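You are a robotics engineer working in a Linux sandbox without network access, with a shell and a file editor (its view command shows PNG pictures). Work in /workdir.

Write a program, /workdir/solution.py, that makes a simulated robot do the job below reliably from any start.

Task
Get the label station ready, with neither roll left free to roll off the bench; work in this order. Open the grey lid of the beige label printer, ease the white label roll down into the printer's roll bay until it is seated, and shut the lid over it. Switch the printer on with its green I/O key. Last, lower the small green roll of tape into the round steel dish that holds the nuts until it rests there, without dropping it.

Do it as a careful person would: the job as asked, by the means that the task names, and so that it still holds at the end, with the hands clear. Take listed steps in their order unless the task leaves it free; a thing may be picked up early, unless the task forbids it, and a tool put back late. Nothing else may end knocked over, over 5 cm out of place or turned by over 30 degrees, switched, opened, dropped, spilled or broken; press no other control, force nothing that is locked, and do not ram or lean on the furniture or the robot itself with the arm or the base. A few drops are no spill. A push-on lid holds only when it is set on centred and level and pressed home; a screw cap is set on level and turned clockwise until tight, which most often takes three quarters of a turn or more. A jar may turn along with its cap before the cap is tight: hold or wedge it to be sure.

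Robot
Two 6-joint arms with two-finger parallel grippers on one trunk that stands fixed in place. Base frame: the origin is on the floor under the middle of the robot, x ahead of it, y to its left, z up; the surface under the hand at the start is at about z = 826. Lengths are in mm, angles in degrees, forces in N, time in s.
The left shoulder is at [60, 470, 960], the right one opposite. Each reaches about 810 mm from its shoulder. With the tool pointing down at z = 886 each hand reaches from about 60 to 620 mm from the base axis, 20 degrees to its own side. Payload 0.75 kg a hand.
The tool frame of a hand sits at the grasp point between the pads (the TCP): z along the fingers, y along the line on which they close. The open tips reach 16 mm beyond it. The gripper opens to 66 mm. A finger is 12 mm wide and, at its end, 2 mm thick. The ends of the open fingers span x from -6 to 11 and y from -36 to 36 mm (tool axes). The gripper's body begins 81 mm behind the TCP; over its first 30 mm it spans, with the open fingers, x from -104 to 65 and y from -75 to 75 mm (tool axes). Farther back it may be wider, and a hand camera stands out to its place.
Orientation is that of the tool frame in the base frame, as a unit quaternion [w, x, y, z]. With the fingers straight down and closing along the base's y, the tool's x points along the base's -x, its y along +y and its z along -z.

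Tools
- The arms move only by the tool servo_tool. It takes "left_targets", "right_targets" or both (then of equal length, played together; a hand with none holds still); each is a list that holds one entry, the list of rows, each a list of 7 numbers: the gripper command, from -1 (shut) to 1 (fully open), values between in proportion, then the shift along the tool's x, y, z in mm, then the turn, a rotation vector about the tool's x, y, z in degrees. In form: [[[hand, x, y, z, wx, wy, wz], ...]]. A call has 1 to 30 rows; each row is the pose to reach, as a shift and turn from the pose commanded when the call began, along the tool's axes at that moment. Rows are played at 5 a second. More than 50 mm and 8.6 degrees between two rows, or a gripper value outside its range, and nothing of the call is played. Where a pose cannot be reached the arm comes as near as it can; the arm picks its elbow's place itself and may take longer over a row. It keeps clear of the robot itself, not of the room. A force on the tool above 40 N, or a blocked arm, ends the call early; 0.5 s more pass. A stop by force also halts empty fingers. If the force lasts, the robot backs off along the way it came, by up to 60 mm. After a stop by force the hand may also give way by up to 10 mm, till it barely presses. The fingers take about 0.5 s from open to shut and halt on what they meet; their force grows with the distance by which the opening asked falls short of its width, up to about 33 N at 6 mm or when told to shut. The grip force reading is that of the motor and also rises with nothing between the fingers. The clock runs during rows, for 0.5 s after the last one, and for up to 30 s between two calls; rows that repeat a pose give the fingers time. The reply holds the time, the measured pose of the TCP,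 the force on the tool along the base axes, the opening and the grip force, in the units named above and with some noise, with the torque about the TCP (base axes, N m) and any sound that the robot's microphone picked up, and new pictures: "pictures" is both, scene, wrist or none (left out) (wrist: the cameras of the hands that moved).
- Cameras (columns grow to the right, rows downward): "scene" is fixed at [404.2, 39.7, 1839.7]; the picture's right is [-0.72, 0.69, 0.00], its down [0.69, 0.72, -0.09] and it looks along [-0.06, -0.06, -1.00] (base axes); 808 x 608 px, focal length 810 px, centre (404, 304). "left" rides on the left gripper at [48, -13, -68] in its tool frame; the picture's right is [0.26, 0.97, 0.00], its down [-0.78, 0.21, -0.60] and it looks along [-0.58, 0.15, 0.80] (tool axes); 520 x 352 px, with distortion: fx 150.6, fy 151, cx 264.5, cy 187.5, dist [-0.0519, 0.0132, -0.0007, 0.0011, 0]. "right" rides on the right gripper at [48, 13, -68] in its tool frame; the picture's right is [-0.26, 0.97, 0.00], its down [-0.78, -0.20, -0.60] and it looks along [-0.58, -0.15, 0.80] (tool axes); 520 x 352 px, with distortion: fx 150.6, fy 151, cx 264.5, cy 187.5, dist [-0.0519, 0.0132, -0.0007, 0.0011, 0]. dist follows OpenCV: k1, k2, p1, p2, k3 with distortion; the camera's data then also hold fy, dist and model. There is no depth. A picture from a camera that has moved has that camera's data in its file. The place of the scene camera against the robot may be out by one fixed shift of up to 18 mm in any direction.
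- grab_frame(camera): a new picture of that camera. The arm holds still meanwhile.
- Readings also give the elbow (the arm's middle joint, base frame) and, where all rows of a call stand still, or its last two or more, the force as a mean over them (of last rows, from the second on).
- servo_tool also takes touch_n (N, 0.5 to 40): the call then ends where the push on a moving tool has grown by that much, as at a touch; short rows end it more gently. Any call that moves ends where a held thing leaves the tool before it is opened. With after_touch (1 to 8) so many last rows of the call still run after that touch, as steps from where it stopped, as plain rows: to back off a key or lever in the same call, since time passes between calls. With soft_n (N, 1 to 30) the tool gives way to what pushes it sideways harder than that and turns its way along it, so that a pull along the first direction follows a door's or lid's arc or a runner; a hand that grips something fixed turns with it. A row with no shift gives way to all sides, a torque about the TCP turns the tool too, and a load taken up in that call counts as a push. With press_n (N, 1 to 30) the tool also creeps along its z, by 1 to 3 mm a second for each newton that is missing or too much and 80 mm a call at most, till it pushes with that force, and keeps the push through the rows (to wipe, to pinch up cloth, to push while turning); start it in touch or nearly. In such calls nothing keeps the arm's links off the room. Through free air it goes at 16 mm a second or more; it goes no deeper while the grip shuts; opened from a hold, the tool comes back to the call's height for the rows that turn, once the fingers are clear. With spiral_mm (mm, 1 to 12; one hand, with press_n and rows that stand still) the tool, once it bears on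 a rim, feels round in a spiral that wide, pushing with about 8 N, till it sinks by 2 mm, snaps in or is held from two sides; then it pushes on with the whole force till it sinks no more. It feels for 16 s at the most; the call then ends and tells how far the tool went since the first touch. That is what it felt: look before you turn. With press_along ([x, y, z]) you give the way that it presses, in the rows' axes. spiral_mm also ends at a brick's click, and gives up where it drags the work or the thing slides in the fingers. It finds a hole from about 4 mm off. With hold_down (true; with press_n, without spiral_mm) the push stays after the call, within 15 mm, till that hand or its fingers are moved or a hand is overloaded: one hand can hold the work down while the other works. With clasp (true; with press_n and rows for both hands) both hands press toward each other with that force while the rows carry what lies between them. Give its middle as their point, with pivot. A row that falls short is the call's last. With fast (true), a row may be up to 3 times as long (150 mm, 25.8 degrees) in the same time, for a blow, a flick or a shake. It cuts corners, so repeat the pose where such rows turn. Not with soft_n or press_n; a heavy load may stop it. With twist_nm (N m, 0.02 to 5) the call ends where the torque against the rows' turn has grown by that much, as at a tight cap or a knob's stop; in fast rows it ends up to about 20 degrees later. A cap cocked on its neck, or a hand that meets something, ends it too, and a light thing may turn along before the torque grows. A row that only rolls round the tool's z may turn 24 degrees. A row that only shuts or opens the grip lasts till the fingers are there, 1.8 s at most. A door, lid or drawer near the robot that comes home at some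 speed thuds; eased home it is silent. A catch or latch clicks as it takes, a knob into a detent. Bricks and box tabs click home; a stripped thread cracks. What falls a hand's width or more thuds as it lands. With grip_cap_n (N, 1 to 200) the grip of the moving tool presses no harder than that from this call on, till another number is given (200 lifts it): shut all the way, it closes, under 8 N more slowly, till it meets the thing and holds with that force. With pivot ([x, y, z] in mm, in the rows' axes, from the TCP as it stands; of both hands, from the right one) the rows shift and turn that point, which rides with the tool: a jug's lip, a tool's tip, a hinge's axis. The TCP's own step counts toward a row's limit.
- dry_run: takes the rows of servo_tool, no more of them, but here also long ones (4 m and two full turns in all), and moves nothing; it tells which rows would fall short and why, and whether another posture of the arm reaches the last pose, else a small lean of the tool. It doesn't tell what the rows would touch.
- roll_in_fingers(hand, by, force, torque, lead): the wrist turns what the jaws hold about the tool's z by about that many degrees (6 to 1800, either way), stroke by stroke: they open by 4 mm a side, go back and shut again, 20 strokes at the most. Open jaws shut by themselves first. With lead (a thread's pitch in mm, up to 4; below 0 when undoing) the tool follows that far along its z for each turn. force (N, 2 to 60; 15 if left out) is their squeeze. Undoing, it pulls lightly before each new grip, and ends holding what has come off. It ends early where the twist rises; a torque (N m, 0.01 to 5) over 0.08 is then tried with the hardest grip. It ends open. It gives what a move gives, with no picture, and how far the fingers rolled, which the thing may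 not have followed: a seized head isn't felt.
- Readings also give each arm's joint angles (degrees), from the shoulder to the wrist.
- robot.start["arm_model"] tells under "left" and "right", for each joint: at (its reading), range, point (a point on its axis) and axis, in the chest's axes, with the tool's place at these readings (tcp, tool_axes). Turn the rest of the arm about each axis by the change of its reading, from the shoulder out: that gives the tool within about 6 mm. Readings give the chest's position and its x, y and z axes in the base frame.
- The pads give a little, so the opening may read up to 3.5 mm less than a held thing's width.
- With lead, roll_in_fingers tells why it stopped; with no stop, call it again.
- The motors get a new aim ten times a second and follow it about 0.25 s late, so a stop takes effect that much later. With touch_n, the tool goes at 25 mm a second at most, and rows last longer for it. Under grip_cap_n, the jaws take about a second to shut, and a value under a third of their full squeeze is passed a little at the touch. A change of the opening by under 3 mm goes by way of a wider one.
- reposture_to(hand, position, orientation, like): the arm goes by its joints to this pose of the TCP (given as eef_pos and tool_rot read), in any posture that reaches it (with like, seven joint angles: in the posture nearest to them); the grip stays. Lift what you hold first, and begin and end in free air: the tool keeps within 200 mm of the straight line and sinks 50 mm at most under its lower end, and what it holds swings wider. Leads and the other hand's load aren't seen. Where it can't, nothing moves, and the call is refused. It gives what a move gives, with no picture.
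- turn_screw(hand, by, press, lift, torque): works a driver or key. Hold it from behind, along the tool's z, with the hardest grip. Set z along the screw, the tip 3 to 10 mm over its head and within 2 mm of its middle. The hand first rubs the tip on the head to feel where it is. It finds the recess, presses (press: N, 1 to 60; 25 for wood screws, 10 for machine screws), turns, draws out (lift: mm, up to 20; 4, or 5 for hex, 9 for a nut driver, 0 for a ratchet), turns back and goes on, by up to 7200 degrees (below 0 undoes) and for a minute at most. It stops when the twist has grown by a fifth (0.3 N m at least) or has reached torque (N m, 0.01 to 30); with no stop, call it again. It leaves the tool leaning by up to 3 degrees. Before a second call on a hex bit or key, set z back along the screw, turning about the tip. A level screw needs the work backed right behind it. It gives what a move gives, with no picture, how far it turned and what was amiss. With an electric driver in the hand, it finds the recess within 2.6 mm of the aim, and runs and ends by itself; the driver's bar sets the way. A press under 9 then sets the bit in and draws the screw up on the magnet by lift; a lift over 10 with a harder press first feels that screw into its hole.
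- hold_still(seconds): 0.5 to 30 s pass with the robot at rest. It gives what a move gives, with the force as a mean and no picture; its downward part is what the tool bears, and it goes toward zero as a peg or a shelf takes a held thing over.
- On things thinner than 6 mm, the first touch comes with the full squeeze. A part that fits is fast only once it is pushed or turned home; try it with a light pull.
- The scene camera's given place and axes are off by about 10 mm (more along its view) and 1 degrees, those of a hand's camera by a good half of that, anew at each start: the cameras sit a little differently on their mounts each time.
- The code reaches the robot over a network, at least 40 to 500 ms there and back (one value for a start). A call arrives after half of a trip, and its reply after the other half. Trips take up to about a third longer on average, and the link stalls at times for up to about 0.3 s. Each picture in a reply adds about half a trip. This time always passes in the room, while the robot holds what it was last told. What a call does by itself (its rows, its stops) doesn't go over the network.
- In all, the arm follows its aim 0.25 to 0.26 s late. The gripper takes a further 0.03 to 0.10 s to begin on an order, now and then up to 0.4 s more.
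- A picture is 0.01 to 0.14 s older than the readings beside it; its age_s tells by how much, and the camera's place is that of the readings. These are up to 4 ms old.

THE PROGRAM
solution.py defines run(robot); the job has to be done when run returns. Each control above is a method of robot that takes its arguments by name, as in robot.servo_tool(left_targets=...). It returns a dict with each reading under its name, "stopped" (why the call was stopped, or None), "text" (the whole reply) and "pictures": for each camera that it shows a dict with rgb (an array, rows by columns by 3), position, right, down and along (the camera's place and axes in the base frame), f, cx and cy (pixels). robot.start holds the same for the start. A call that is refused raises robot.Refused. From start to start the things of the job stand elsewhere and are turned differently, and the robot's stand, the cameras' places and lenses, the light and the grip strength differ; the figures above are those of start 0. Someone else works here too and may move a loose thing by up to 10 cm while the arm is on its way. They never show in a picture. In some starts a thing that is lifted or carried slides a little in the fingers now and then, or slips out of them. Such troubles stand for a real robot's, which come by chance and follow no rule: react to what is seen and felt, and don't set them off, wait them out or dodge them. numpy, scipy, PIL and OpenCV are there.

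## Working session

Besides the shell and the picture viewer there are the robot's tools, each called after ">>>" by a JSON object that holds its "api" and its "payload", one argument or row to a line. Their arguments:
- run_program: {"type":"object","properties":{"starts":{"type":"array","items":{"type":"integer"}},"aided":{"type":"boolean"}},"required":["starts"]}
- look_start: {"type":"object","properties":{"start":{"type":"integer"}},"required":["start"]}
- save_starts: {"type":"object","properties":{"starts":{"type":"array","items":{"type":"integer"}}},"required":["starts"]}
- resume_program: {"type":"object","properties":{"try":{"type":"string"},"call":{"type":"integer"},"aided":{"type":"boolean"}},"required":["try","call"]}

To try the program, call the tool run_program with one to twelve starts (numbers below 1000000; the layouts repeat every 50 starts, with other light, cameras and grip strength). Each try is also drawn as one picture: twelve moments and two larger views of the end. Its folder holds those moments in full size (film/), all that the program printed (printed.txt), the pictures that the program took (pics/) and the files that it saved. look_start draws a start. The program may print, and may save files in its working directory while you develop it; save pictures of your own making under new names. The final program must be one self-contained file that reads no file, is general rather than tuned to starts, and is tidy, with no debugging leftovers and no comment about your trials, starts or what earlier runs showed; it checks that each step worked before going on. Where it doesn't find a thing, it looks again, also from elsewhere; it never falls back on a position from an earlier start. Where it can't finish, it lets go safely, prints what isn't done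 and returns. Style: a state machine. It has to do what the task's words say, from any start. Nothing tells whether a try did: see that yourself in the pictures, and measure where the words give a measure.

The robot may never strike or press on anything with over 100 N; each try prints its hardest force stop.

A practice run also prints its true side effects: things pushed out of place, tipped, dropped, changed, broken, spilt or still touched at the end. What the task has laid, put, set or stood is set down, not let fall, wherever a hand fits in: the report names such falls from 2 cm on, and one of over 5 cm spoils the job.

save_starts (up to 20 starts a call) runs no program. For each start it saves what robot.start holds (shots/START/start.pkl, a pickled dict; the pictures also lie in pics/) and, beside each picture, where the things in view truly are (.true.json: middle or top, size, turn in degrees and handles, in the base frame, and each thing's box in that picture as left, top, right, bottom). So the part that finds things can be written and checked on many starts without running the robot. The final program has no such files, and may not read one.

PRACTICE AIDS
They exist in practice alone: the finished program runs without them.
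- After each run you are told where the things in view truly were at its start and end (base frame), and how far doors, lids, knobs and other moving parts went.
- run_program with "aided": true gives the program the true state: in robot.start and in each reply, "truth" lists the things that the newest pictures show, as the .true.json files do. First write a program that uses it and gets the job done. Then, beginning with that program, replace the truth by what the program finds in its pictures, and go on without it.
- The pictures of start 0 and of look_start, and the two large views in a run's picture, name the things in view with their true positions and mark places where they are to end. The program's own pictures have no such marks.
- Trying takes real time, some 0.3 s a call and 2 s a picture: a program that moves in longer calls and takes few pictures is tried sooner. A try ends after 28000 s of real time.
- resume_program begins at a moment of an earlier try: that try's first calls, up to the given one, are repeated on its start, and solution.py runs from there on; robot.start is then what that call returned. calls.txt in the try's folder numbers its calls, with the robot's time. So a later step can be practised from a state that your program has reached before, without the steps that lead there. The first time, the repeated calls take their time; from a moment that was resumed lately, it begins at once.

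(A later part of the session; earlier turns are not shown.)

```bash
cd /workdir; cat src/*.py > solution.py; sed -n '/== shut_lid/,/== switch_on/p' runs/043_start3030/diag.txt | cut -c1-190; echo; sed -n '/== open_lid/,/== recover/p' runs/043_start3021/diag.txt | cut -c1-190 | head -30
```

```text
== shut_lid [86] t223 lid 92.6 roll [ 93.  -1. -27.] yaw -90.0 tilt 4 tape [536.0, -215.0, 835.0] 0
  printer_near [0. 0. 0. 0. 0. 0.] err [ 8.6  4.7 -0.2  0.   0.   0.8]
  lid near (np.float64(91.0), np.True_) expected 91.0 true 92.6
   [98] t251 heard: click
  work [98] miss [ 0.6  0.3  3.1 -0.5 -0.4  0.1] gap 29.0 lid -0.0 roll [ 93.  -1. -27.] yaw -90.0 tilt 4 tape [536.0, -215.0, 835.0] 0
  work [99] miss [ 1.4 -1.  -3.1  0.3  0.   0.3] gap 29.4 lid -0.0 roll [ 93.  -1. -27.] yaw -90.0 tilt 4 tape [536.0, -215.0, 835.0] 0
== review [99] t253 lid -0.0 roll [ 93.  -1. -27.] yaw -90.0 tilt 4 tape [536.0, -215.0, 835.0] 0
  find_dish 72/72 [501.6 -52.5 868. ]
  find_tape 79/80 [ 549.8 -207.   836.5] [13.8  8.   1.5]
  lid as known True 0 true -0.0
  lit False 0
== switch_on [104] t260 lid -0.0 roll [ 93.  -1. -27.] yaw -90.0 tilt 4 tape [536.0, -215.0, 835.0] 0

== open_lid [36] t94 lid -0.0 roll [ -60. -211.  -39.] yaw -168.0 tilt 0 tape [268.0, -205.0, 835.0] 0
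  printer_near [-0.2 -2.   0.1 -0.1  0.  -0.3] err [-4.7  1.1 -1.6 -0.1  0.  -0. ]
  lid near (np.float64(0.0), np.True_) expected 0.0 true -0.0
  work [46] miss [ 0.5 -0.9  1.4  0.1 -0.1  0. ] gap 37.9 lid 93.1 roll [ -60. -211.  -39.] yaw -168.0 tilt 0 tape [268.0, -205.0, 835.0] 0
  work [47] miss [ 1.2  0.6 -4.3  0.1  0.5 -0.1] gap 56.5 lid 92.5 roll [ -60. -211.  -39.] yaw -168.0 tilt 0 tape [268.0, -205.0, 835.0] 0
  lid near (np.float64(92.0), np.True_) expected 92.0 true 92.5
== review [48] t151 lid 92.5 roll [ -60. -211.  -39.] yaw -168.0 tilt 0 tape [268.0, -205.0, 835.0] 0
  find_dish 72/72 [436.4 -56.5 868. ]
  find_tape 78/80 [ 265.7 -202.2  835.2] [-2.3  2.8  0.2]
  find_roll 95/100 [242.6 -62.2 864. ] [-2.4  3.8  0. ] yaw 0.5 tilt -0.0/0
  lid as known True 92.0 true 92.5
== fetch_roll [53] t158 lid 92.5 roll [ -60. -211.  -39.] yaw -168.0 tilt 0 tape [268.0, -205.0, 835.0] 0
  pinch right az 12 dip 20 [105.6  14.7 116.1 -72.7  79.3  39.8]
  roll_near 89/89 [-4.  -0.7  0.   0.   0.  -0.1] err [-6.3  3.1  0. ] yaw 0.4 tilt -0.0/0
  roll_near 89/90 [-0.1  0.1  0.   0.   0.   0.1] err [-6.4  3.2  0. ] yaw 0.5 tilt -0.0/0
  roll_near 86/90 [ 0.1 -0.3  0.   0.   0.  -0.2] err [-6.3  2.9  0. ] yaw 0.3 tilt -0.0/0
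  work [64] miss [ 0.3 -1.5 -4.1 -0.5 -0.2 -0.2] gap 29.4 lid 92.5 roll [ -70. -216.  -29.] yaw -169.0 tilt 17 tape [268.0, -205.0, 835.0] 0
  held 66/71 change [ 1.   0.1 -0.3  0.3  0.8 -0. ] err [-4.7  3.2 -0.5] yaw -0.1 tilt 19.8/20 gap 28.4
== lay_roll [67] t181 lid 92.5 roll [ -72. -219.   -8.] yaw -169.0 tilt 20 tape [268.0, -205.0, 835.0] 0
  held 67/70 change [ 0.1  0.2 -0.2 -0.4  0.   0. ] err [-6.1  3.1 -0.1] yaw 0.5 tilt 20.6/21 gap 28.3
  work [73] miss [-0.2  0.2 -0.5 -0.4  0.2  0.2] gap 65.5 lid 92.5 roll [ -32. -184.  -39.] yaw 179.0 tilt 4 tape [268.0, -205.0, 835.0] 0
== review [73] t196 lid 92.5 roll [ -32. -184.  -39.] yaw 179.0 tilt 4 tape [268.0, -205.0, 835.0] 0
  find_dish 72/72 [436.4 -56.5 868. ]
  find_tape 78/80 [ 265.6 -202.3  835. ] [-2.4  2.7  0. ]
  find_roll 71/80 [420.4 153.5 864. ] [147.4 192.5   0. ] yaw 1.3 tilt -0.0/4
  lid as known True 92.0 true 92.5
== fetch_roll [75] t200 lid 92.5 roll [ -32. -184.  -39.] yaw 179.0 tilt 4 tape [268.0, -205.0, 835.0] 0
== shove_roll [75] t200 lid 92.5 roll [ -32. -184.  -39.] yaw 179.0 tilt 4 tape [268.0, -205.0, 835.0] 0
shove_roll: the hand cannot get there
== recover [75] t200 lid 92.5 roll [ -32. -184.  -39.] yaw 179.0 tilt 4 tape [268.0, -205.0, 835.0] 0
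```

```bash
cd /workdir && ls && wc -l src/*.py solution.py && cmp solution.py dev/final_d.py && cat src/45_find.py
```

```text
dev
diag.txt
pics
runs
shots
solution.py
src
start0
    16 src/00_head.py
    77 src/10_geom.py
   209 src/20_view.py
   241 src/30_models.py
   340 src/40_arm.py
   173 src/45_find.py
    33 src/50_world.py
   149 src/60_paths.py
   133 src/65_plans.py
   151 src/70_eyes.py
   377 src/80_job.py
     4 src/90_run.py
  1903 solution.py
  3806 total


# ---------------------------------------------------------------- finding the things in a picture

WORK_AREA = Block((-125, 240), (-425, 130), (-200, 200))
MAP_PITCH = 2.0
MAP = np.stack(np.meshgrid(np.arange(100, 760, MAP_PITCH), np.arange(-600, 450, MAP_PITCH), [0]), -1)[:, :, 0]


def top_view(view, z):
    """The picture redrawn as a map of the level z; black where it shows nothing."""
    pixels = view.project(MAP + z * UP)
    return view.sample(pixels) * view.shows(pixels)[..., None]


def blurred(image, mm):
    return cv2.GaussianBlur(image.astype(np.float32), (0, 0), mm / MAP_PITCH)


def peaks(score, z, count, apart):
    """The points of a map with the highest scores."""
    score, points = score.copy(), []
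    for _ in range(count):
        points.append(MAP[np.unravel_index(score.argmax(), score.shape)] + z * UP)
        score[np.linalg.norm(MAP - points[-1] + z * UP, axis=-1) < apart] = -np.inf
    return points


def greenness(rgb):
    return rgb[..., 1] - np.maximum(rgb[..., 0], rgb[..., 2])


def fit_standing(view, guess, span, model, *args, rise=3, swivel=5, pitch=3, tries=2):
    """Fits a thing that stands level, within span of a guess and about at its height."""
    prior = near(guess, vec(span, span, rise), vec(0.4, 0.4, swivel))
    return search_fit([seen_from(view, model, *args)], guess, (span, span, rise), prior, pitch, tries)


def panel_likeness(red, yaw):
    """For each point of a map, how much it looks like the middle of the printer's front panel at this yaw:
    a light strip with the display between two keys, which are all darkest in the red channel."""
    x, y, _ = np.abs(lattice((74, 74, 0), MAP_PITCH) @ rot_z(yaw)).T.reshape(3, 75, 75)
    window = (x < 15) & (y < 72)
    light = (y < 65) * (1 - ((x < 8) & (y < 25)) - 0.7 * (np.hypot(x, y - POWER_KEY[1]) < 10))
    weights = window / window.sum()
    pattern = weights * (light - light[window].mean()) / light[window].std()
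    variance = cv2.filter2D(red ** 2, -1, weights) - cv2.filter2D(red, -1, weights) ** 2
    return cv2.filter2D(red, -1, pattern) / np.sqrt(variance + 400)


def along_sight(view, pose, z):
    """The pose slid along the line of sight to the level z, and set level."""
    sight = pose.p - view.pose.p
    return levelled(pose.shifted(sight * (z - pose.p[2]) / sight[2]), z)


def printer_at_any_depth(view, guess, lid_angle):
    """Fits the printer from nearer and farther off, since a camera's place is least sure along its view."""
    guesses = [along_sight(view, guess, guess.p[2] + rise) for rise in (0, 15, -15, 30, -30, 45, -45)]
    prior = near(guess, 30, vec(0.4, 0.4, 5))
    return best_of([search_fit([seen_from(view, printer_edges, lid_angle)], pose, (6, 6, 0), prior, tries=2)
                    for pose in guesses], 40, 0.55)


def find_printer(view, lid_angle):
    red, yaws, fits = top_view(view, PANEL_Z)[..., 0], np.arange(0, 180, 5), []
    likeness = np.stack([panel_likeness(red, yaw) for yaw in yaws], -1)
    for point in peaks(likeness.max(-1), PANEL_Z, 4, 30):
        yaw = yaws[likeness[np.all(MAP + PANEL_Z * UP == point, -1)].argmax()]
        fits += [fit_standing(view, Pose(point, rot_z(yaw + way)), 9, printer_edges, lid_angle, rise=12)
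                 for way in (0, 180)]
    rough = best_of(fits, 40, 0.4)
    return rough and printer_at_any_depth(view, rough, lid_angle)


def on_bench(roll):
    """A fitted pose of the label roll, set squarely on the bench."""
    if roll is None:
        return None
    if upright(roll):
        return Pose(vec(*roll.p[:2], BENCH_Z + ROLL_HALF), rot_y(90))
    return levelled(roll, BENCH_Z + ROLL_RADIUS)


def fit_roll(view, point, yaws, span):
    """Fits of the label roll near a point on the bench: lying at each of these yaws, and standing on end."""
    lying = [Pose(vec(*point[:2], BENCH_Z + ROLL_RADIUS), rot_z(yaw)) for yaw in yaws]
    standing = Pose(vec(*point[:2], BENCH_Z + ROLL_HALF), rot_y(90))
    return [fit_standing(view, guess, span, roll_edges, swivel=12) for guess in lying + [standing]]


def find_roll(view, printer):
    z = BENCH_Z + 1.4 * ROLL_RADIUS
    disc = cv2.getStructuringElement(cv2.MORPH_ELLIPSE, (25, 25))
    on_the_bench = WORK_AREA.distance(printer.inv()(MAP + z * UP)) == 0
    white = blurred(cv2.erode(top_view(view, z).min(-1), disc), 6) * on_the_bench
    fits = [fit for point in peaks(white, z, 4, 70) for fit in fit_roll(view, point, range(0, 180, 20), 18)]
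    return on_bench(best_of(fits, 35, 0.62))


def find_tape(view, z=BENCH_Z + TAPE_HALF):
    green = greenness(top_view(view, z + TAPE_HALF)).clip(0, 40)
    guesses = peaks(blurred(green, 18), z, 3, 50)
    return best_of([fit_standing(view, Pose(point), 15, tape_edges) for point in guesses], 30, 0.5)


def find_dish(view):
    z = BENCH_Z + DISH_HEIGHT
    grey = np.log(top_view(view, z).mean(-1) + 20)
    radius = np.linalg.norm(lattice((84, 84, 0), MAP_PITCH), axis=1).reshape(85, 85) - DISH_RADIUS
    inside, outside = (radius > -6) & (radius < 0), (radius > 2) & (radius < 8)
    rim = cv2.filter2D(grey, -1, inside / inside.sum() - outside / outside.sum())
    guesses = [Pose(point + shift) for point in peaks(rim, z, 4, 30) for shift in lattice((4, 4, 0), 4)]
    fits = [fit_edges([seen_from(view, dish_edges)], guess, near(guess, vec(9, 9, 4), 0.4), (5, 3, 2, 2))
            for guess in guesses]
    dish = best_of(fits, 40, 0.65)
    return dish and Pose(vec(*dish.p[:2], z))


def lid_scores(view, printer, angles):
    """How well (0 to 1) the lid's edges meet those in the picture at each of these angles."""
    eye, scores = printer.inv()(view.pose.p), []
    for angle in angles:
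        edges = lid_outline(eye, angle) + printer_edges(eye, angle)
        pixels, normals = edges.placed(printer).in_picture(view)
        seen = view.shows(pixels)
        offset, height = find_steps(view, pixels, normals, edges.mix, 2)
        scores.append(np.sum(seen * np.exp(-offset ** 2 / 2) * height / (height + 8)) / max(seen.sum(), 30))
    return np.array(scores)


def patch(view, pose, spans):
    """The colours of a level patch round the origin of a pose, as far as the picture shows it."""
    pixels = view.project(pose(lattice((*spans, 0), 1)))
    return view.sample(pixels)[view.shows(pixels)]


def brightness(view, printer, centre, spans):
    """How bright a patch of the printer's top is."""
    colours = patch(view, printer @ Pose(centre), spans)
    if not len(colours):
        raise Trouble("the printer is partly out of sight")
    return np.median(colours.mean(-1))


def lid_raised(view, printer):
    """Whether the dark platen shows between the light side walls; a lowered lid is of one even shade."""
    walls = min(brightness(view, printer, (45, y, -1), (4, 4)) for y in (-54, 54))
    return brightness(view, printer, (45, 0, -1), (2, 35)) < 0.5 * walls


def bay_filled(view, printer):
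    """Whether the middle of the bay is about as bright as the body in front of the keys."""
    return brightness(view, printer, (BAY_X, 0, 5), (15, 20)) > 0.68 * brightness(view, printer, (-14, 0, -1), (1, 50))


def find_roll_in_bay(views, printer):
    """The pose, in the printer's frame, of a roll that lies more or less across the bay."""
    targets = [(view, lambda pose, eye=view.pose.p: roll_in_bay_edges(pose.inv()(eye), pose.inv() @ printer))
               for view in views]
    guesses = [printer @ SEATED.shifted(abs(tilt) * 0.7 * UP) @ Pose(R=rot_y(tilt)) for tilt in range(-45, 46, 15)]
    fits = [search_fit(targets, guess, (15, 9, 6), near(guess, 10, vec(6, 1, 6)), tries=2) for guess in guesses]
    roll = best_of(fits, 50, 0.5)
    return roll and printer.inv() @ roll


def tape_in_dish(view, dish):
    return fit_standing(view, Pose(dish(RESTING_TAPE)), 39, tape_edges, rise=6).good(30, 0.5)


def display_lit(view, printer):
    colours = patch(view, printer @ Pose([-1.5, 0, -0.7]), (5, 20))
    return np.sum((colours[:, 1] > 70) & (greenness(colours) > 15)) > 25
```

```bash
cd /workdir && cat src/00_head.py src/10_geom.py src/20_view.py src/30_models.py
```

```text
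"""Gets the label station ready: loads the label printer, switches it on, and lays the tape in the dish.

Things are found by fitting the edges of their shapes to the pictures. The printer also serves as the
target from which the arms and the cameras are calibrated. Both rolls are wider than the fingers open or
nearly so, and are taken by their wall, with one finger in the core. Job is the state machine.
"""

from collections import Counter
from contextlib import suppress
from itertools import groupby, islice, product

import cv2
import numpy as np
from scipy.ndimage import uniform_filter1d
from scipy.optimize import least_squares
from scipy.spatial.transform import Rotation


# ---------------------------------------------------------------- geometry

UP = np.array([0.0, 0.0, 1.0])


def vec(*values):
    return np.array(values, float)


def unit(v):
    return v / np.maximum(np.linalg.norm(v, axis=-1, keepdims=True), 1e-9)


def turn(vector):
    """Rotation matrix of a rotation vector in degrees."""
    return cv2.Rodrigues(np.radians(np.asarray(vector, float)))[0]


def rotvec(matrix):
    return Rotation.from_matrix(matrix).as_rotvec(degrees=True)


def rot_y(angle):
    return turn([0, angle, 0])


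def rot_z(angle):
    return turn([0, 0, angle])


def wrap(angle):
    return (angle + 180) % 360 - 180


def heading(v):
    return np.degrees(np.arctan2(v[1], v[0]))


def level(azimuth):
    return rot_z(azimuth)[:, 0]


class Pose:
    """A rigid frame: place p and axes R (as columns)."""

    def __init__(self, p=(0, 0, 0), R=np.eye(3)):
        self.p, self.R = np.array(p, float), np.array(R, float)

    def __call__(self, points):
        return np.asarray(points, float) @ self.R.T + self.p

    def __matmul__(self, other):
        return Pose(self(other.p), self.R @ other.R)

    def inv(self):
        return Pose(-self.R.T @ self.p, self.R.T)

    def shifted(self, shift):
        return Pose(self.p + shift, self.R)

    def nudged(self, step):
        """Shifted by step[:3] and turned about its own origin by step[3:], both in the outer axes."""
        return Pose(self.p + step[:3], turn(step[3:]) @ self.R)

    def step_to(self, other):
        return np.r_[other.p - self.p, rotvec(other.R @ self.R.T)]


def differ(a, b, mm, degrees=180.0):
    step = a.step_to(b)
    return np.linalg.norm(step[:3]) > mm or np.linalg.norm(step[3:]) > degrees


def levelled(pose, z):
    return Pose(vec(*pose.p[:2], z), rot_z(heading(pose.R[:, 0])))


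# ---------------------------------------------------------------- pictures and edge fitting

GREY = vec(1, 1, 1) / 3
ANY = vec(0, 0, 0)


class View:
    """A picture with its lens and the pose of its camera."""

    def __init__(self, picture, pose=None):
        self.rgb = np.ascontiguousarray(picture["rgb"][..., :3]).astype(np.float32)
        axes = np.array([picture["right"], picture["down"], picture["along"]], float).T
        self.pose = pose or Pose(picture["position"], Rotation.from_matrix(axes).as_matrix())
        self.focal = vec(picture["f"], picture.get("fy", picture["f"]))
        self.centre = vec(picture["cx"], picture["cy"]) - 0.5
        self.dist = np.array(picture.get("dist", np.zeros(5)), float)
        self.hidden = np.zeros(self.rgb.shape[:2], np.uint8)

    def project(self, points):
        local = (np.asarray(points, float) - self.pose.p) @ self.pose.R
        depth = np.maximum(local[..., 2], 0.2 * np.linalg.norm(local, axis=-1) + 1e-9)
        x, y = local[..., 0] / depth, local[..., 1] / depth
        k1, k2, p1, p2, k3 = self.dist
        r = x * x + y * y
        gain = 1 + r * (k1 + r * (k2 + r * k3))
        bent = np.stack([x * gain + 2 * p1 * x * y + p2 * (r + 2 * x * x),
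                         y * gain + 2 * p2 * x * y + p1 * (r + 2 * y * y)], -1)
        return bent * self.focal + self.centre

    def sample(self, pixels, image=None):
        pixels = np.clip(pixels, -50, 2000).astype(np.float32)
        image = self.rgb if image is None else image
        flat = pixels.reshape(-1, 2)
        grid = np.resize(flat, (-(-len(flat) // 512), 512, 2))
        values = cv2.remap(image, grid, None, cv2.INTER_LINEAR, borderMode=cv2.BORDER_REPLICATE)
        return values.reshape(-1, *image.shape[2:])[:len(flat)].reshape(pixels.shape[:-1] + image.shape[2:])

    def shows(self, pixels, margin=3):
        rows, cols = self.hidden.shape
        inside = np.all((pixels >= margin) & (pixels <= vec(cols, rows) - 1 - margin), -1)
        return inside & (self.sample(pixels, self.hidden) == 0)

    def hide(self, corners, grow=0):
        """Marks what lies behind the convex hull of these points as not seen."""
        hull = cv2.convexHull(np.round(np.clip(self.project(corners), -3000, 3000)).astype(np.int32))
        cv2.fillConvexPoly(self.hidden, hull, 255)
        if grow:
            cv2.polylines(self.hidden, [hull], True, 255, 2 * grow)


class Edges:
    """Points on a thing's edges, each with its tangent, the way to its brighter side, and the
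    mix of colours in which that side is brighter (ANY: whatever change of colour)."""

    def __init__(self, points, tangents, bright, mix=GREY):
        self.points = np.asarray(points, float).reshape(-1, 3)
        self.tangents, self.bright, self.mix = (
            np.broadcast_to(a, self.points.shape) for a in (tangents, bright, mix))

    def _parts(self):
        return self.points, self.tangents, self.bright, self.mix

    def __len__(self):
        return len(self.points)

    def __add__(self, other):
        return Edges(*(np.vstack(pair) for pair in zip(self._parts(), other._parts())))

    def __getitem__(self, chosen):
        return Edges(*(a[chosen] for a in self._parts()))

    def placed(self, pose):
        return Edges(pose(self.points), self.tangents @ pose.R.T, self.bright @ pose.R.T, self.mix)

    def in_picture(self, view):
        """Pixels, and unit normals towards the brighter side."""
        pixels = view.project(self.points)
        along = unit(view.project(self.points + 0.2 * self.tangents) - pixels)
        normals = np.stack([-along[..., 1], along[..., 0]], -1)
        side = np.sum((view.project(self.points + 0.2 * self.bright) - pixels) * normals, -1)
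        return pixels, normals * np.where(side < 0, -1, 1)[..., None]


NO_EDGES = Edges(np.zeros((0, 3)), 0, 0)


def line(start, end, bright, count, mix=GREY):
    start, end = np.asarray(start, float), np.asarray(end, float)
    share = (np.arange(count)[:, None] + 0.5) / count
    return Edges(start + share * (end - start), unit(end - start), np.asarray(bright, float), mix)


def ring(centre, radius, outward, count, mix=GREY):
    """A circle round the z axis; outward is 1 where the outside is the brighter side, else -1."""
    angle = np.arange(count) * 2 * np.pi / count
    spokes = np.stack([np.cos(angle), np.sin(angle), 0 * angle], -1)
    return Edges(centre + radius * spokes, np.cross(UP, spokes), outward * spokes, mix)


def contrast(change, mix):
    return np.where(mix.any(-1), np.sum(change * mix, -1), np.linalg.norm(change, axis=-1) / np.sqrt(3))


def find_steps(view, pixels, normals, mix, reach):
    """Offset along each normal of the best step in brightness, and that step's height."""
    offsets = np.arange(-reach - 1.5, reach + 1.6, 0.5)
    along = np.stack([normals[:, 1], -normals[:, 0]], -1)[:, None]
    track = pixels[:, None] + offsets[:, None] * normals[:, None]
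    profile = sum(view.sample(track + side * along) for side in (-1, 0, 1)) / 3
    steps, offsets = contrast(profile[:, 4:] - profile[:, :-4], mix[:, None]), offsets[2:-2]
    peak = (steps[:, 1:-1] >= steps[:, :-2]) & (steps[:, 1:-1] >= steps[:, 2:])
    merit = peak * np.sqrt(np.maximum(steps[:, 1:-1], 0)) * np.exp(-0.5 * (offsets[1:-1] / reach) ** 2)
    best, rows = merit.argmax(1) + 1, np.arange(len(pixels))
    before, top, after = (steps[rows, best + k] for k in (-1, 0, 1))
    fine = np.clip(0.25 * (after - before) / np.maximum(2 * top - before - after, 1e-3), -0.25, 0.25)
    return offsets[best] + fine, top * (merit.max(1) > 0)


class Fit:
    """A fitted pose, the numbers of edge points that fit and that were tried, and the normal matrix
    of the pictures alone, which tells how firmly they hold each of the six ways of nudging the pose."""

    def __init__(self, pose, fitting=0, tried=0, firmness=np.zeros((6, 6))):
        self.pose, self.fitting, self.tried, self.firmness = pose, fitting, tried, firmness

    def good(self, points, share):
        return self.fitting >= max(points, share * self.tried)


def best_of(fits, points, share):
    """The pose of the best fit, if that is good."""
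    fit = max(fits, key=lambda fit: fit.fitting / max(fit.tried, 2 * points))
    return fit.pose if fit.good(points, share) else None


def fit_edges(targets, pose, prior, reaches=(8, 5, 3, 2, 2), faint=5.0):
    """Moves a pose until its model edges lie on the pictures' edges.

    targets holds (view, function from a pose to its visible edges in its own frame); prior gives
    weighted residuals of a pose."""
    for reach in reaches:
        matches, tried = [], 0
        for view, model in targets:
            edges = model(pose)
            if not len(edges):
                continue
            pixels, normals = edges.placed(pose).in_picture(view)
            seen = view.shows(pixels)
            if not seen.any():
                continue
            offset, height = find_steps(view, pixels[seen], normals[seen], edges.mix[seen], reach)
            found = pixels[seen] + offset[:, None] * normals[seen]
            trust = np.clip((height - faint) / (3 * faint), 0, 1) * view.shows(found)
            matches.append((view, edges.points[seen], found, normals[seen], trust))
            tried += int(seen.sum())
        if not matches:
            return Fit(pose)
        trust = np.concatenate([m[4] for m in matches])

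        def misfit(trial):
            return np.concatenate([np.sum((v.project(trial(p)) - f) * n, -1) for v, p, f, n, _ in matches])

        for scale in np.geomspace(reach / 2, max(reach / 5, 0.5), 4):
            error, held = misfit(pose), prior(pose)
            weight = np.sqrt(trust) / (1 + (error / scale) ** 2) / max(scale, 0.8)
            trials = [pose.nudged(0.01 * axis) for axis in np.eye(6)]
            slope = np.array([np.r_[(misfit(t) - error) * weight, prior(t) - held] for t in trials]).T / 0.01
            step = np.linalg.solve(slope.T @ slope + 1e-4 * np.eye(6), -slope.T @ np.r_[error * weight, held])
            pose = pose.nudged(step)
    slope = slope[:len(trust)]
    return Fit(pose, int(np.sum((np.abs(misfit(pose)) < 1.0) & (trust > 0.1))), tried, slope.T @ slope)


def near(pose, mm, degrees):
    """A prior that holds a pose near this one."""
    spread = np.r_[np.ones(3) * mm, np.ones(3) * degrees]
    return lambda trial: pose.step_to(trial) / spread


def best_shifts(targets, pose, shifts, blur, count=1):
    """The pose shifted so that its edges meet the most steps in the pictures, best first."""
    score = np.zeros(len(shifts))
    for view, model in targets:
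        edges = model(pose).placed(pose)
        _, normals = edges.in_picture(view)
        smooth = cv2.GaussianBlur(view.rgb, (0, 0), blur / 2)
        for first in range(0, len(shifts), 500):
            pixels = view.project(edges.points + shifts[first:first + 500, None])
            step = view.sample(pixels + blur * normals, smooth) - view.sample(pixels - blur * normals, smooth)
            step = np.maximum(contrast(step, edges.mix), 0)
            score[first:first + 500] += np.sum(step / (step + 15) * view.shows(pixels), 1)
    chosen = []
    for _ in range(count):
        chosen.append(shifts[score.argmax()])
        score[np.linalg.norm(shifts - chosen[-1], axis=1) < 6] = -1
    return [pose.shifted(shift) for shift in chosen]


def lattice(spans, pitch):
    axes = [np.arange(-(span // pitch), span // pitch + 1) * pitch for span in spans]
    return np.stack(np.meshgrid(*axes), -1).reshape(-1, 3).astype(float)


def search_fit(targets, guess, spans, prior, pitch=3, tries=5):
    """Searches round a guess, and fits from the likeliest places."""
    starts = best_shifts(targets, guess, lattice(spans, pitch), 2.5, tries)
    return max((fit_edges(targets, pose, prior, (6, 4, 3, 2, 2)) for pose in starts), key=lambda fit: fit.fitting)


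# ---------------------------------------------------------------- shapes of the hand and the things (mm)

BENCH_Z = 826.0
LIGHT, DARK = 1.0, 0.0

TIP_X, TIP_Z, TOE_IN = 3.0, 15.5, 0.096
FINGER_FACE_LINES = [((-1.5, 15.5), (-24.2, -48.7), 24), ((-0.5, 15.5), (7.3, 15.5), 4),
                     ((10.8, 1.3), (19.0, -37.7), 8), ((0.5, -7.0), (-16.8, -56.2), 8),
                     ((3.2, -7.0), (11.0, -43.7), 8), ((11.0, -43.7), (19.8, -53.2), 4),
                     ((-16.0, -56.5), (18.0, -56.5), 8)]


def finger_edges(gap):
    edges = NO_EDGES
    for side in (-1, 1):
        for start, end, count in FINGER_FACE_LINES:
            ends = [(x, side * (gap / 2 + TOE_IN * (TIP_Z - z)), z) for x, z in (start, end)]
            edges += line(*ends, UP, count, ANY)
        edges += line((7.8, side * (gap / 2 + 3.2), TIP_Z), (14.9, side * (gap / 2 + 15.1), -15.7), UP, 18, ANY)
    return edges


def finger_hulls(gap):
    """Corner points of convex pieces that together cover the fingers, in the tool frame."""
    sections = [(TIP_Z, -1.5, 8.0, 3.2), (-16, -12.7, 15.5, 16), (-39, -21, 21, 24), (-46, -23.5, 27.5, 26),
                (-53, -25.5, 29.5, 27), (-66, -24, 27, 28)]
    rings = [[[(x, side * (gap / 2 + y), z) for x in (far, near_x) for y in (TOE_IN * (TIP_Z - z), back)]
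              for z, far, near_x, back in sections] for side in (-1, 1)]
    return [np.array(a + b) for finger in rings for a, b in zip(finger, finger[1:])]


def hand_spheres(side, gap):
    """Spheres (x, y, z, radius) that cover a hand, in its tool frame."""
    fingers = [(x, way * (gap / 2 + y), z, radius) for way in (-1, 1)
               for x, y, z, radius in ((3, 2, 11, 5), (2, 7, -5, 11), (1, 13, -28, 20), (2, 16, -55, 27))]
    rail = [(0, y, -92, 22) for y in (-57, -28, 0, 28, 57)]
    bracket = [(x, 0, -110, 30) for x in (-40, -68, -97)]
    motor = [(0, 0, z, 42) for z in (-130, -165, -200)]
    return np.array(fingers + rail + bracket + motor + [(48, 13 * side, -82, 30)], float)


class Block:
    """A box with rounded edges, LIGHT or DARK; a shade of None marks one that only hides things."""

    def __init__(self, x, y, z, shade=None, rounding=0.0, pose=Pose()):
        self.low, self.high = np.array([x, y, z], float).T
        self.shade, self.rounding, self.pose = shade, rounding, pose

    def hits(self, eye, rays):
        """How far along each ray the box begins; infinite for a miss."""
        origin, rays = self.pose.inv()(eye), rays @ self.pose.R + 1e-9
        ends = np.array([(self.low - origin) / rays, (self.high - origin) / rays])
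        enter, leave = ends.min(0).max(1), ends.max(0).min(1)
        return np.where((enter < leave) & (enter > 0), enter, np.inf)

    def distance(self, points):
        local = self.pose.inv()(points)
        return np.linalg.norm(np.maximum(np.maximum(self.low - local, local - self.high), 0), axis=-1)

    def outline(self, eye, pitch):
        """Its silhouette from this eye, with the outward side as the bright one; also the points
        of the unrounded box that belong to it."""
        eye, edges, sharp = self.pose.inv()(eye), NO_EDGES, [np.zeros((0, 3))]
        bounds, axes = np.array([self.low, self.high]), np.eye(3)
        facing = np.array([eye < self.low, eye > self.high])
        for along, (a, b) in enumerate(((1, 2), (0, 2), (0, 1))):
            count = int((self.high - self.low)[along] // pitch)
            for i, j in ((0, 0), (0, 1), (1, 0), (1, 1)):
                if count == 0 or facing[i, a] == facing[j, b]:
                    continue
                ends = np.array([self.low + self.rounding, self.high - self.rounding])
                ends[:, a], ends[:, b] = bounds[i, a], bounds[j, b]
                corner = (2 * i - 1) * axes[a] + (2 * j - 1) * axes[b]
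                out = unit(np.cross(axes[along], ends[0] - eye))
                out *= np.sign(out @ corner)
                sharp.append(line(*ends, out, count).points)
                edges += line(*(ends + self.rounding * (out - corner)), out, count)
        return edges.placed(self.pose), self.pose(np.vstack(sharp))


class Drum:
    """A cylinder round the z axis of a pose; hollow if it has a bore."""

    def __init__(self, pose, radius, half, bore=0.0):
        self.pose, self.radius, self.half, self.bore = pose, radius, half, bore

    def distance(self, points):
        local = self.pose.inv()(points)
        across = np.hypot(local[..., 0], local[..., 1])
        return np.hypot(across - across.clip(self.bore, self.radius), np.maximum(np.abs(local[..., 2]) - self.half, 0))

    def corners(self):
        return self.pose(np.vstack([ring(end * self.half * UP, self.radius, 1, 24).points for end in (-1, 1)]))


def unblocked(edges, eye, blocks):
    if not len(edges) or not blocks:
        return edges
    reach = np.linalg.norm(edges.points - eye, axis=1)
    return edges[np.min([b.hits(eye, unit(edges.points - eye)) for b in blocks], 0) > reach - 3]


def block_edges(blocks, eye, pitch):
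    """The visible silhouette edges of a group of blocks that part two different shades."""
    edges = NO_EDGES
    shades = np.array([np.nan if b.shade is None else b.shade for b in blocks] + [DARK])
    for block in blocks:
        if block.shade is None:
            continue
        outline, sharp = block.outline(eye, pitch)
        rays = unit(sharp + 0.3 * outline.bright - eye)
        depths = np.array([b.hits(eye, rays) for b in blocks] + [np.full(len(rays), 1e9)])
        beyond = shades[depths.argmin(0)] - block.shade
        keep = (depths.min(0) > np.linalg.norm(sharp - eye, axis=1) - 3) & (np.abs(beyond) == 1)
        edges += Edges(outline.points, outline.tangents, outline.bright * beyond[:, None])[keep]
    return edges


# The printer's frame lies midway between its two keys, level with their tops: x back, y left, z up.
PANEL_Z = 903.0
POWER_KEY, PRINT_KEY = vec(0, 40, 0), vec(0, -40, 0)
HINGE, LID_REACH, LID_SHUT, LID_STOP = vec(180, 0, 0), 168.0, 3.0, 105.0
BAY_X, BAY_FLOOR = 103.0, -65.0
BODY_BLOCKS = [Block((-20, 51), (-65, 65), (-69, -1), LIGHT, 6), Block((157, 180), (-65, 65), (-69, -1), LIGHT, 6),
               Block((51, 157), (47, 65), (-69, -1), LIGHT, 6), Block((51, 157), (-65, -47), (-69, -1), LIGHT, 6),
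               Block((51, 157), (-47, 47), (-69, BAY_FLOOR), DARK),            # floor of the bay
               Block((-10, 6.8), (-25, 25), (-2, -0.7), DARK),                 # display
               Block((40, 49.7), (-43.7, 43.7), (-10, 0), DARK, 4.9),          # platen
               Block((-21, -19), (-45.5, 45.5), (-21.8, -16.4), DARK),         # label slot
               Block((-56, -20), (-45, 45), (-30, -23), None)]                 # tray


def lid_pose(angle):
    """Carries points of the shut lid to where they are at this opening."""
    return Pose(HINGE, rot_y(angle)) @ Pose(-HINGE)


def lid_blocks(angle):
    return [Block((32.5, 180), (-64, 64), (0.4, 41), DARK, 1, lid_pose(angle)),
            Block((16, 32.5), (-30, 30), (29, 35), DARK, 2, lid_pose(angle))]  # tab


def lid_outline(eye, angle):
    """The outline of the lid and its tab, against whatever lies behind them."""
    blocks = lid_blocks(angle)
    edges = blocks[0].outline(eye, 5.0)[0] + blocks[1].outline(eye, 3.0)[0]
    return unblocked(Edges(edges.points, edges.tangents, edges.bright, ANY), eye, blocks + BODY_BLOCKS)


def printer_edges(eye, lid_angle):
    blocks = BODY_BLOCKS + lid_blocks(lid_angle)
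    keys = ring(POWER_KEY, 9.1, 1, 16, vec(0.7, 0, 0.3)) + ring(PRINT_KEY, 11, 1, 16, vec(0.7, 0.3, 0))
    return block_edges(blocks, eye, 5.0) + (unblocked(keys, eye, blocks) if eye[2] > 5 else NO_EDGES)


# The label roll's frame lies in its middle, with x along its axis.
ROLL_RADIUS, ROLL_HALF, CORE_RING = 38.0, 40.0, 14.8
LYING, END_FOR_END = Pose(R=rot_y(90)), Pose(R=rot_z(180))


def tilt_of(roll):
    """The angle between the roll's axis and the level."""
    return np.degrees(np.arcsin(min(abs(roll.R[2, 0]), 1)))


def upright(roll):
    return tilt_of(roll) > 60


def high_end_first(roll):
    """The same roll with x leading down from its higher end, and z as far up as can be."""
    axis = roll.R[:, 0] * (-1 if roll.R[2, 0] > 0 else 1)
    return Pose(roll.p, rot_z(heading(axis)) @ rot_y(tilt_of(roll)))


def cylinder_edges(eye, radius, half, count, mix=GREY):
    """The silhouette of a cylinder round z that is brighter than what is round it."""
    edges = NO_EDGES
    for end in (-1, 1):
        rim = ring(vec(0, 0, end * half), radius, 1, count)
        side_seen = np.sum((eye - rim.points) * rim.bright, 1) > 0
        inward = -rim.bright if end * eye[2] > half else -end * UP
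        edges += Edges(rim.points, rim.tangents, inward, mix)[side_seen != (end * eye[2] > half)]
    off_axis = np.hypot(eye[0], eye[1])
    if off_axis > radius + 1:
        for side in (-1, 1):
            spoke = level(heading(eye) + side * np.degrees(np.arccos(radius / off_axis)))
            steps = max(int(count * half / (np.pi * radius)), 1)
            edges += line(radius * spoke - half * UP, radius * spoke + half * UP, -spoke, steps, mix)
    return edges


def roll_edges(eye, mix=GREY):
    eye = LYING.inv()(eye)
    edges = cylinder_edges(eye, ROLL_RADIUS, ROLL_HALF, 48, mix)
    if abs(eye[2]) - ROLL_HALF > 0.15 * np.linalg.norm(eye):
        edges += ring(vec(0, 0, np.sign(eye[2]) * ROLL_HALF), CORE_RING, 1, 20, vec(0, 0.3, 0.7))
    return edges.placed(LYING)


SEATED = Pose([BAY_X, 0, BAY_FLOOR + ROLL_RADIUS], rot_z(90))


def roll_in_bay_edges(eye, printer):
    """The edges of the roll that the printer leaves in sight; printer is its pose in the roll's frame."""
    blocks = [Block(*zip(block.low, block.high), pose=printer) for block in BODY_BLOCKS]
    near_rim = ring(np.sign(eye[0]) * ROLL_HALF * UP, ROLL_RADIUS, 1, 48, ANY).placed(LYING)
    return unblocked(roll_edges(eye, ANY) + near_rim, eye, blocks)


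# The tape's frame lies in its middle, the dish's in the middle of its rim; both have z up.
TAPE_RADIUS, TAPE_CORE, TAPE_HALF = 31.0, 20.9, 9.5
DISH_RADIUS, DISH_HEIGHT, NUT_TOPS = 75.5, 42.0, -20.0
RESTING_TAPE = UP * (NUT_TOPS + TAPE_HALF)
GREEN = vec(-0.5, 1, -0.5)


def tape_edges(eye):
    return cylinder_edges(eye, TAPE_RADIUS, TAPE_HALF, 48, GREEN) + ring(TAPE_HALF * UP, TAPE_CORE, 1, 24, GREEN)


def dish_edges(_eye):
    return ring(vec(0, 0, 0), DISH_RADIUS, -1, 72)


def seen_from(view, model, *args):
    """A target for fit_edges, from a model that takes the eye's place in the thing's frame."""
    return view, lambda pose: model(pose.inv()(view.pose.p), *args)


def find_fingers(pictures, camera, gap):
    """The fingers' pose in the tool frame as a hand's camera has them, which tells that camera's error.
    They are sought in the mean of the pictures, where all else is blurred."""
    edges = finger_edges(gap)
    mean = dict(pictures[0], rgb=np.mean([picture["rgb"] for picture in pictures], 0))
    targets = [(View(picture, camera), lambda pose: edges) for picture in (mean, *pictures)]
    starts = best_shifts(targets[:1], Pose(), lattice((22, 22, 30), 2), 3.5, 25)
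    fits = [fit_edges(targets[1:], pose, near(Pose(), 6, 0.5), (6, 4, 3, 2, 2), 3) for pose in starts]
    return best_of(fits, 100, 0.62)
```

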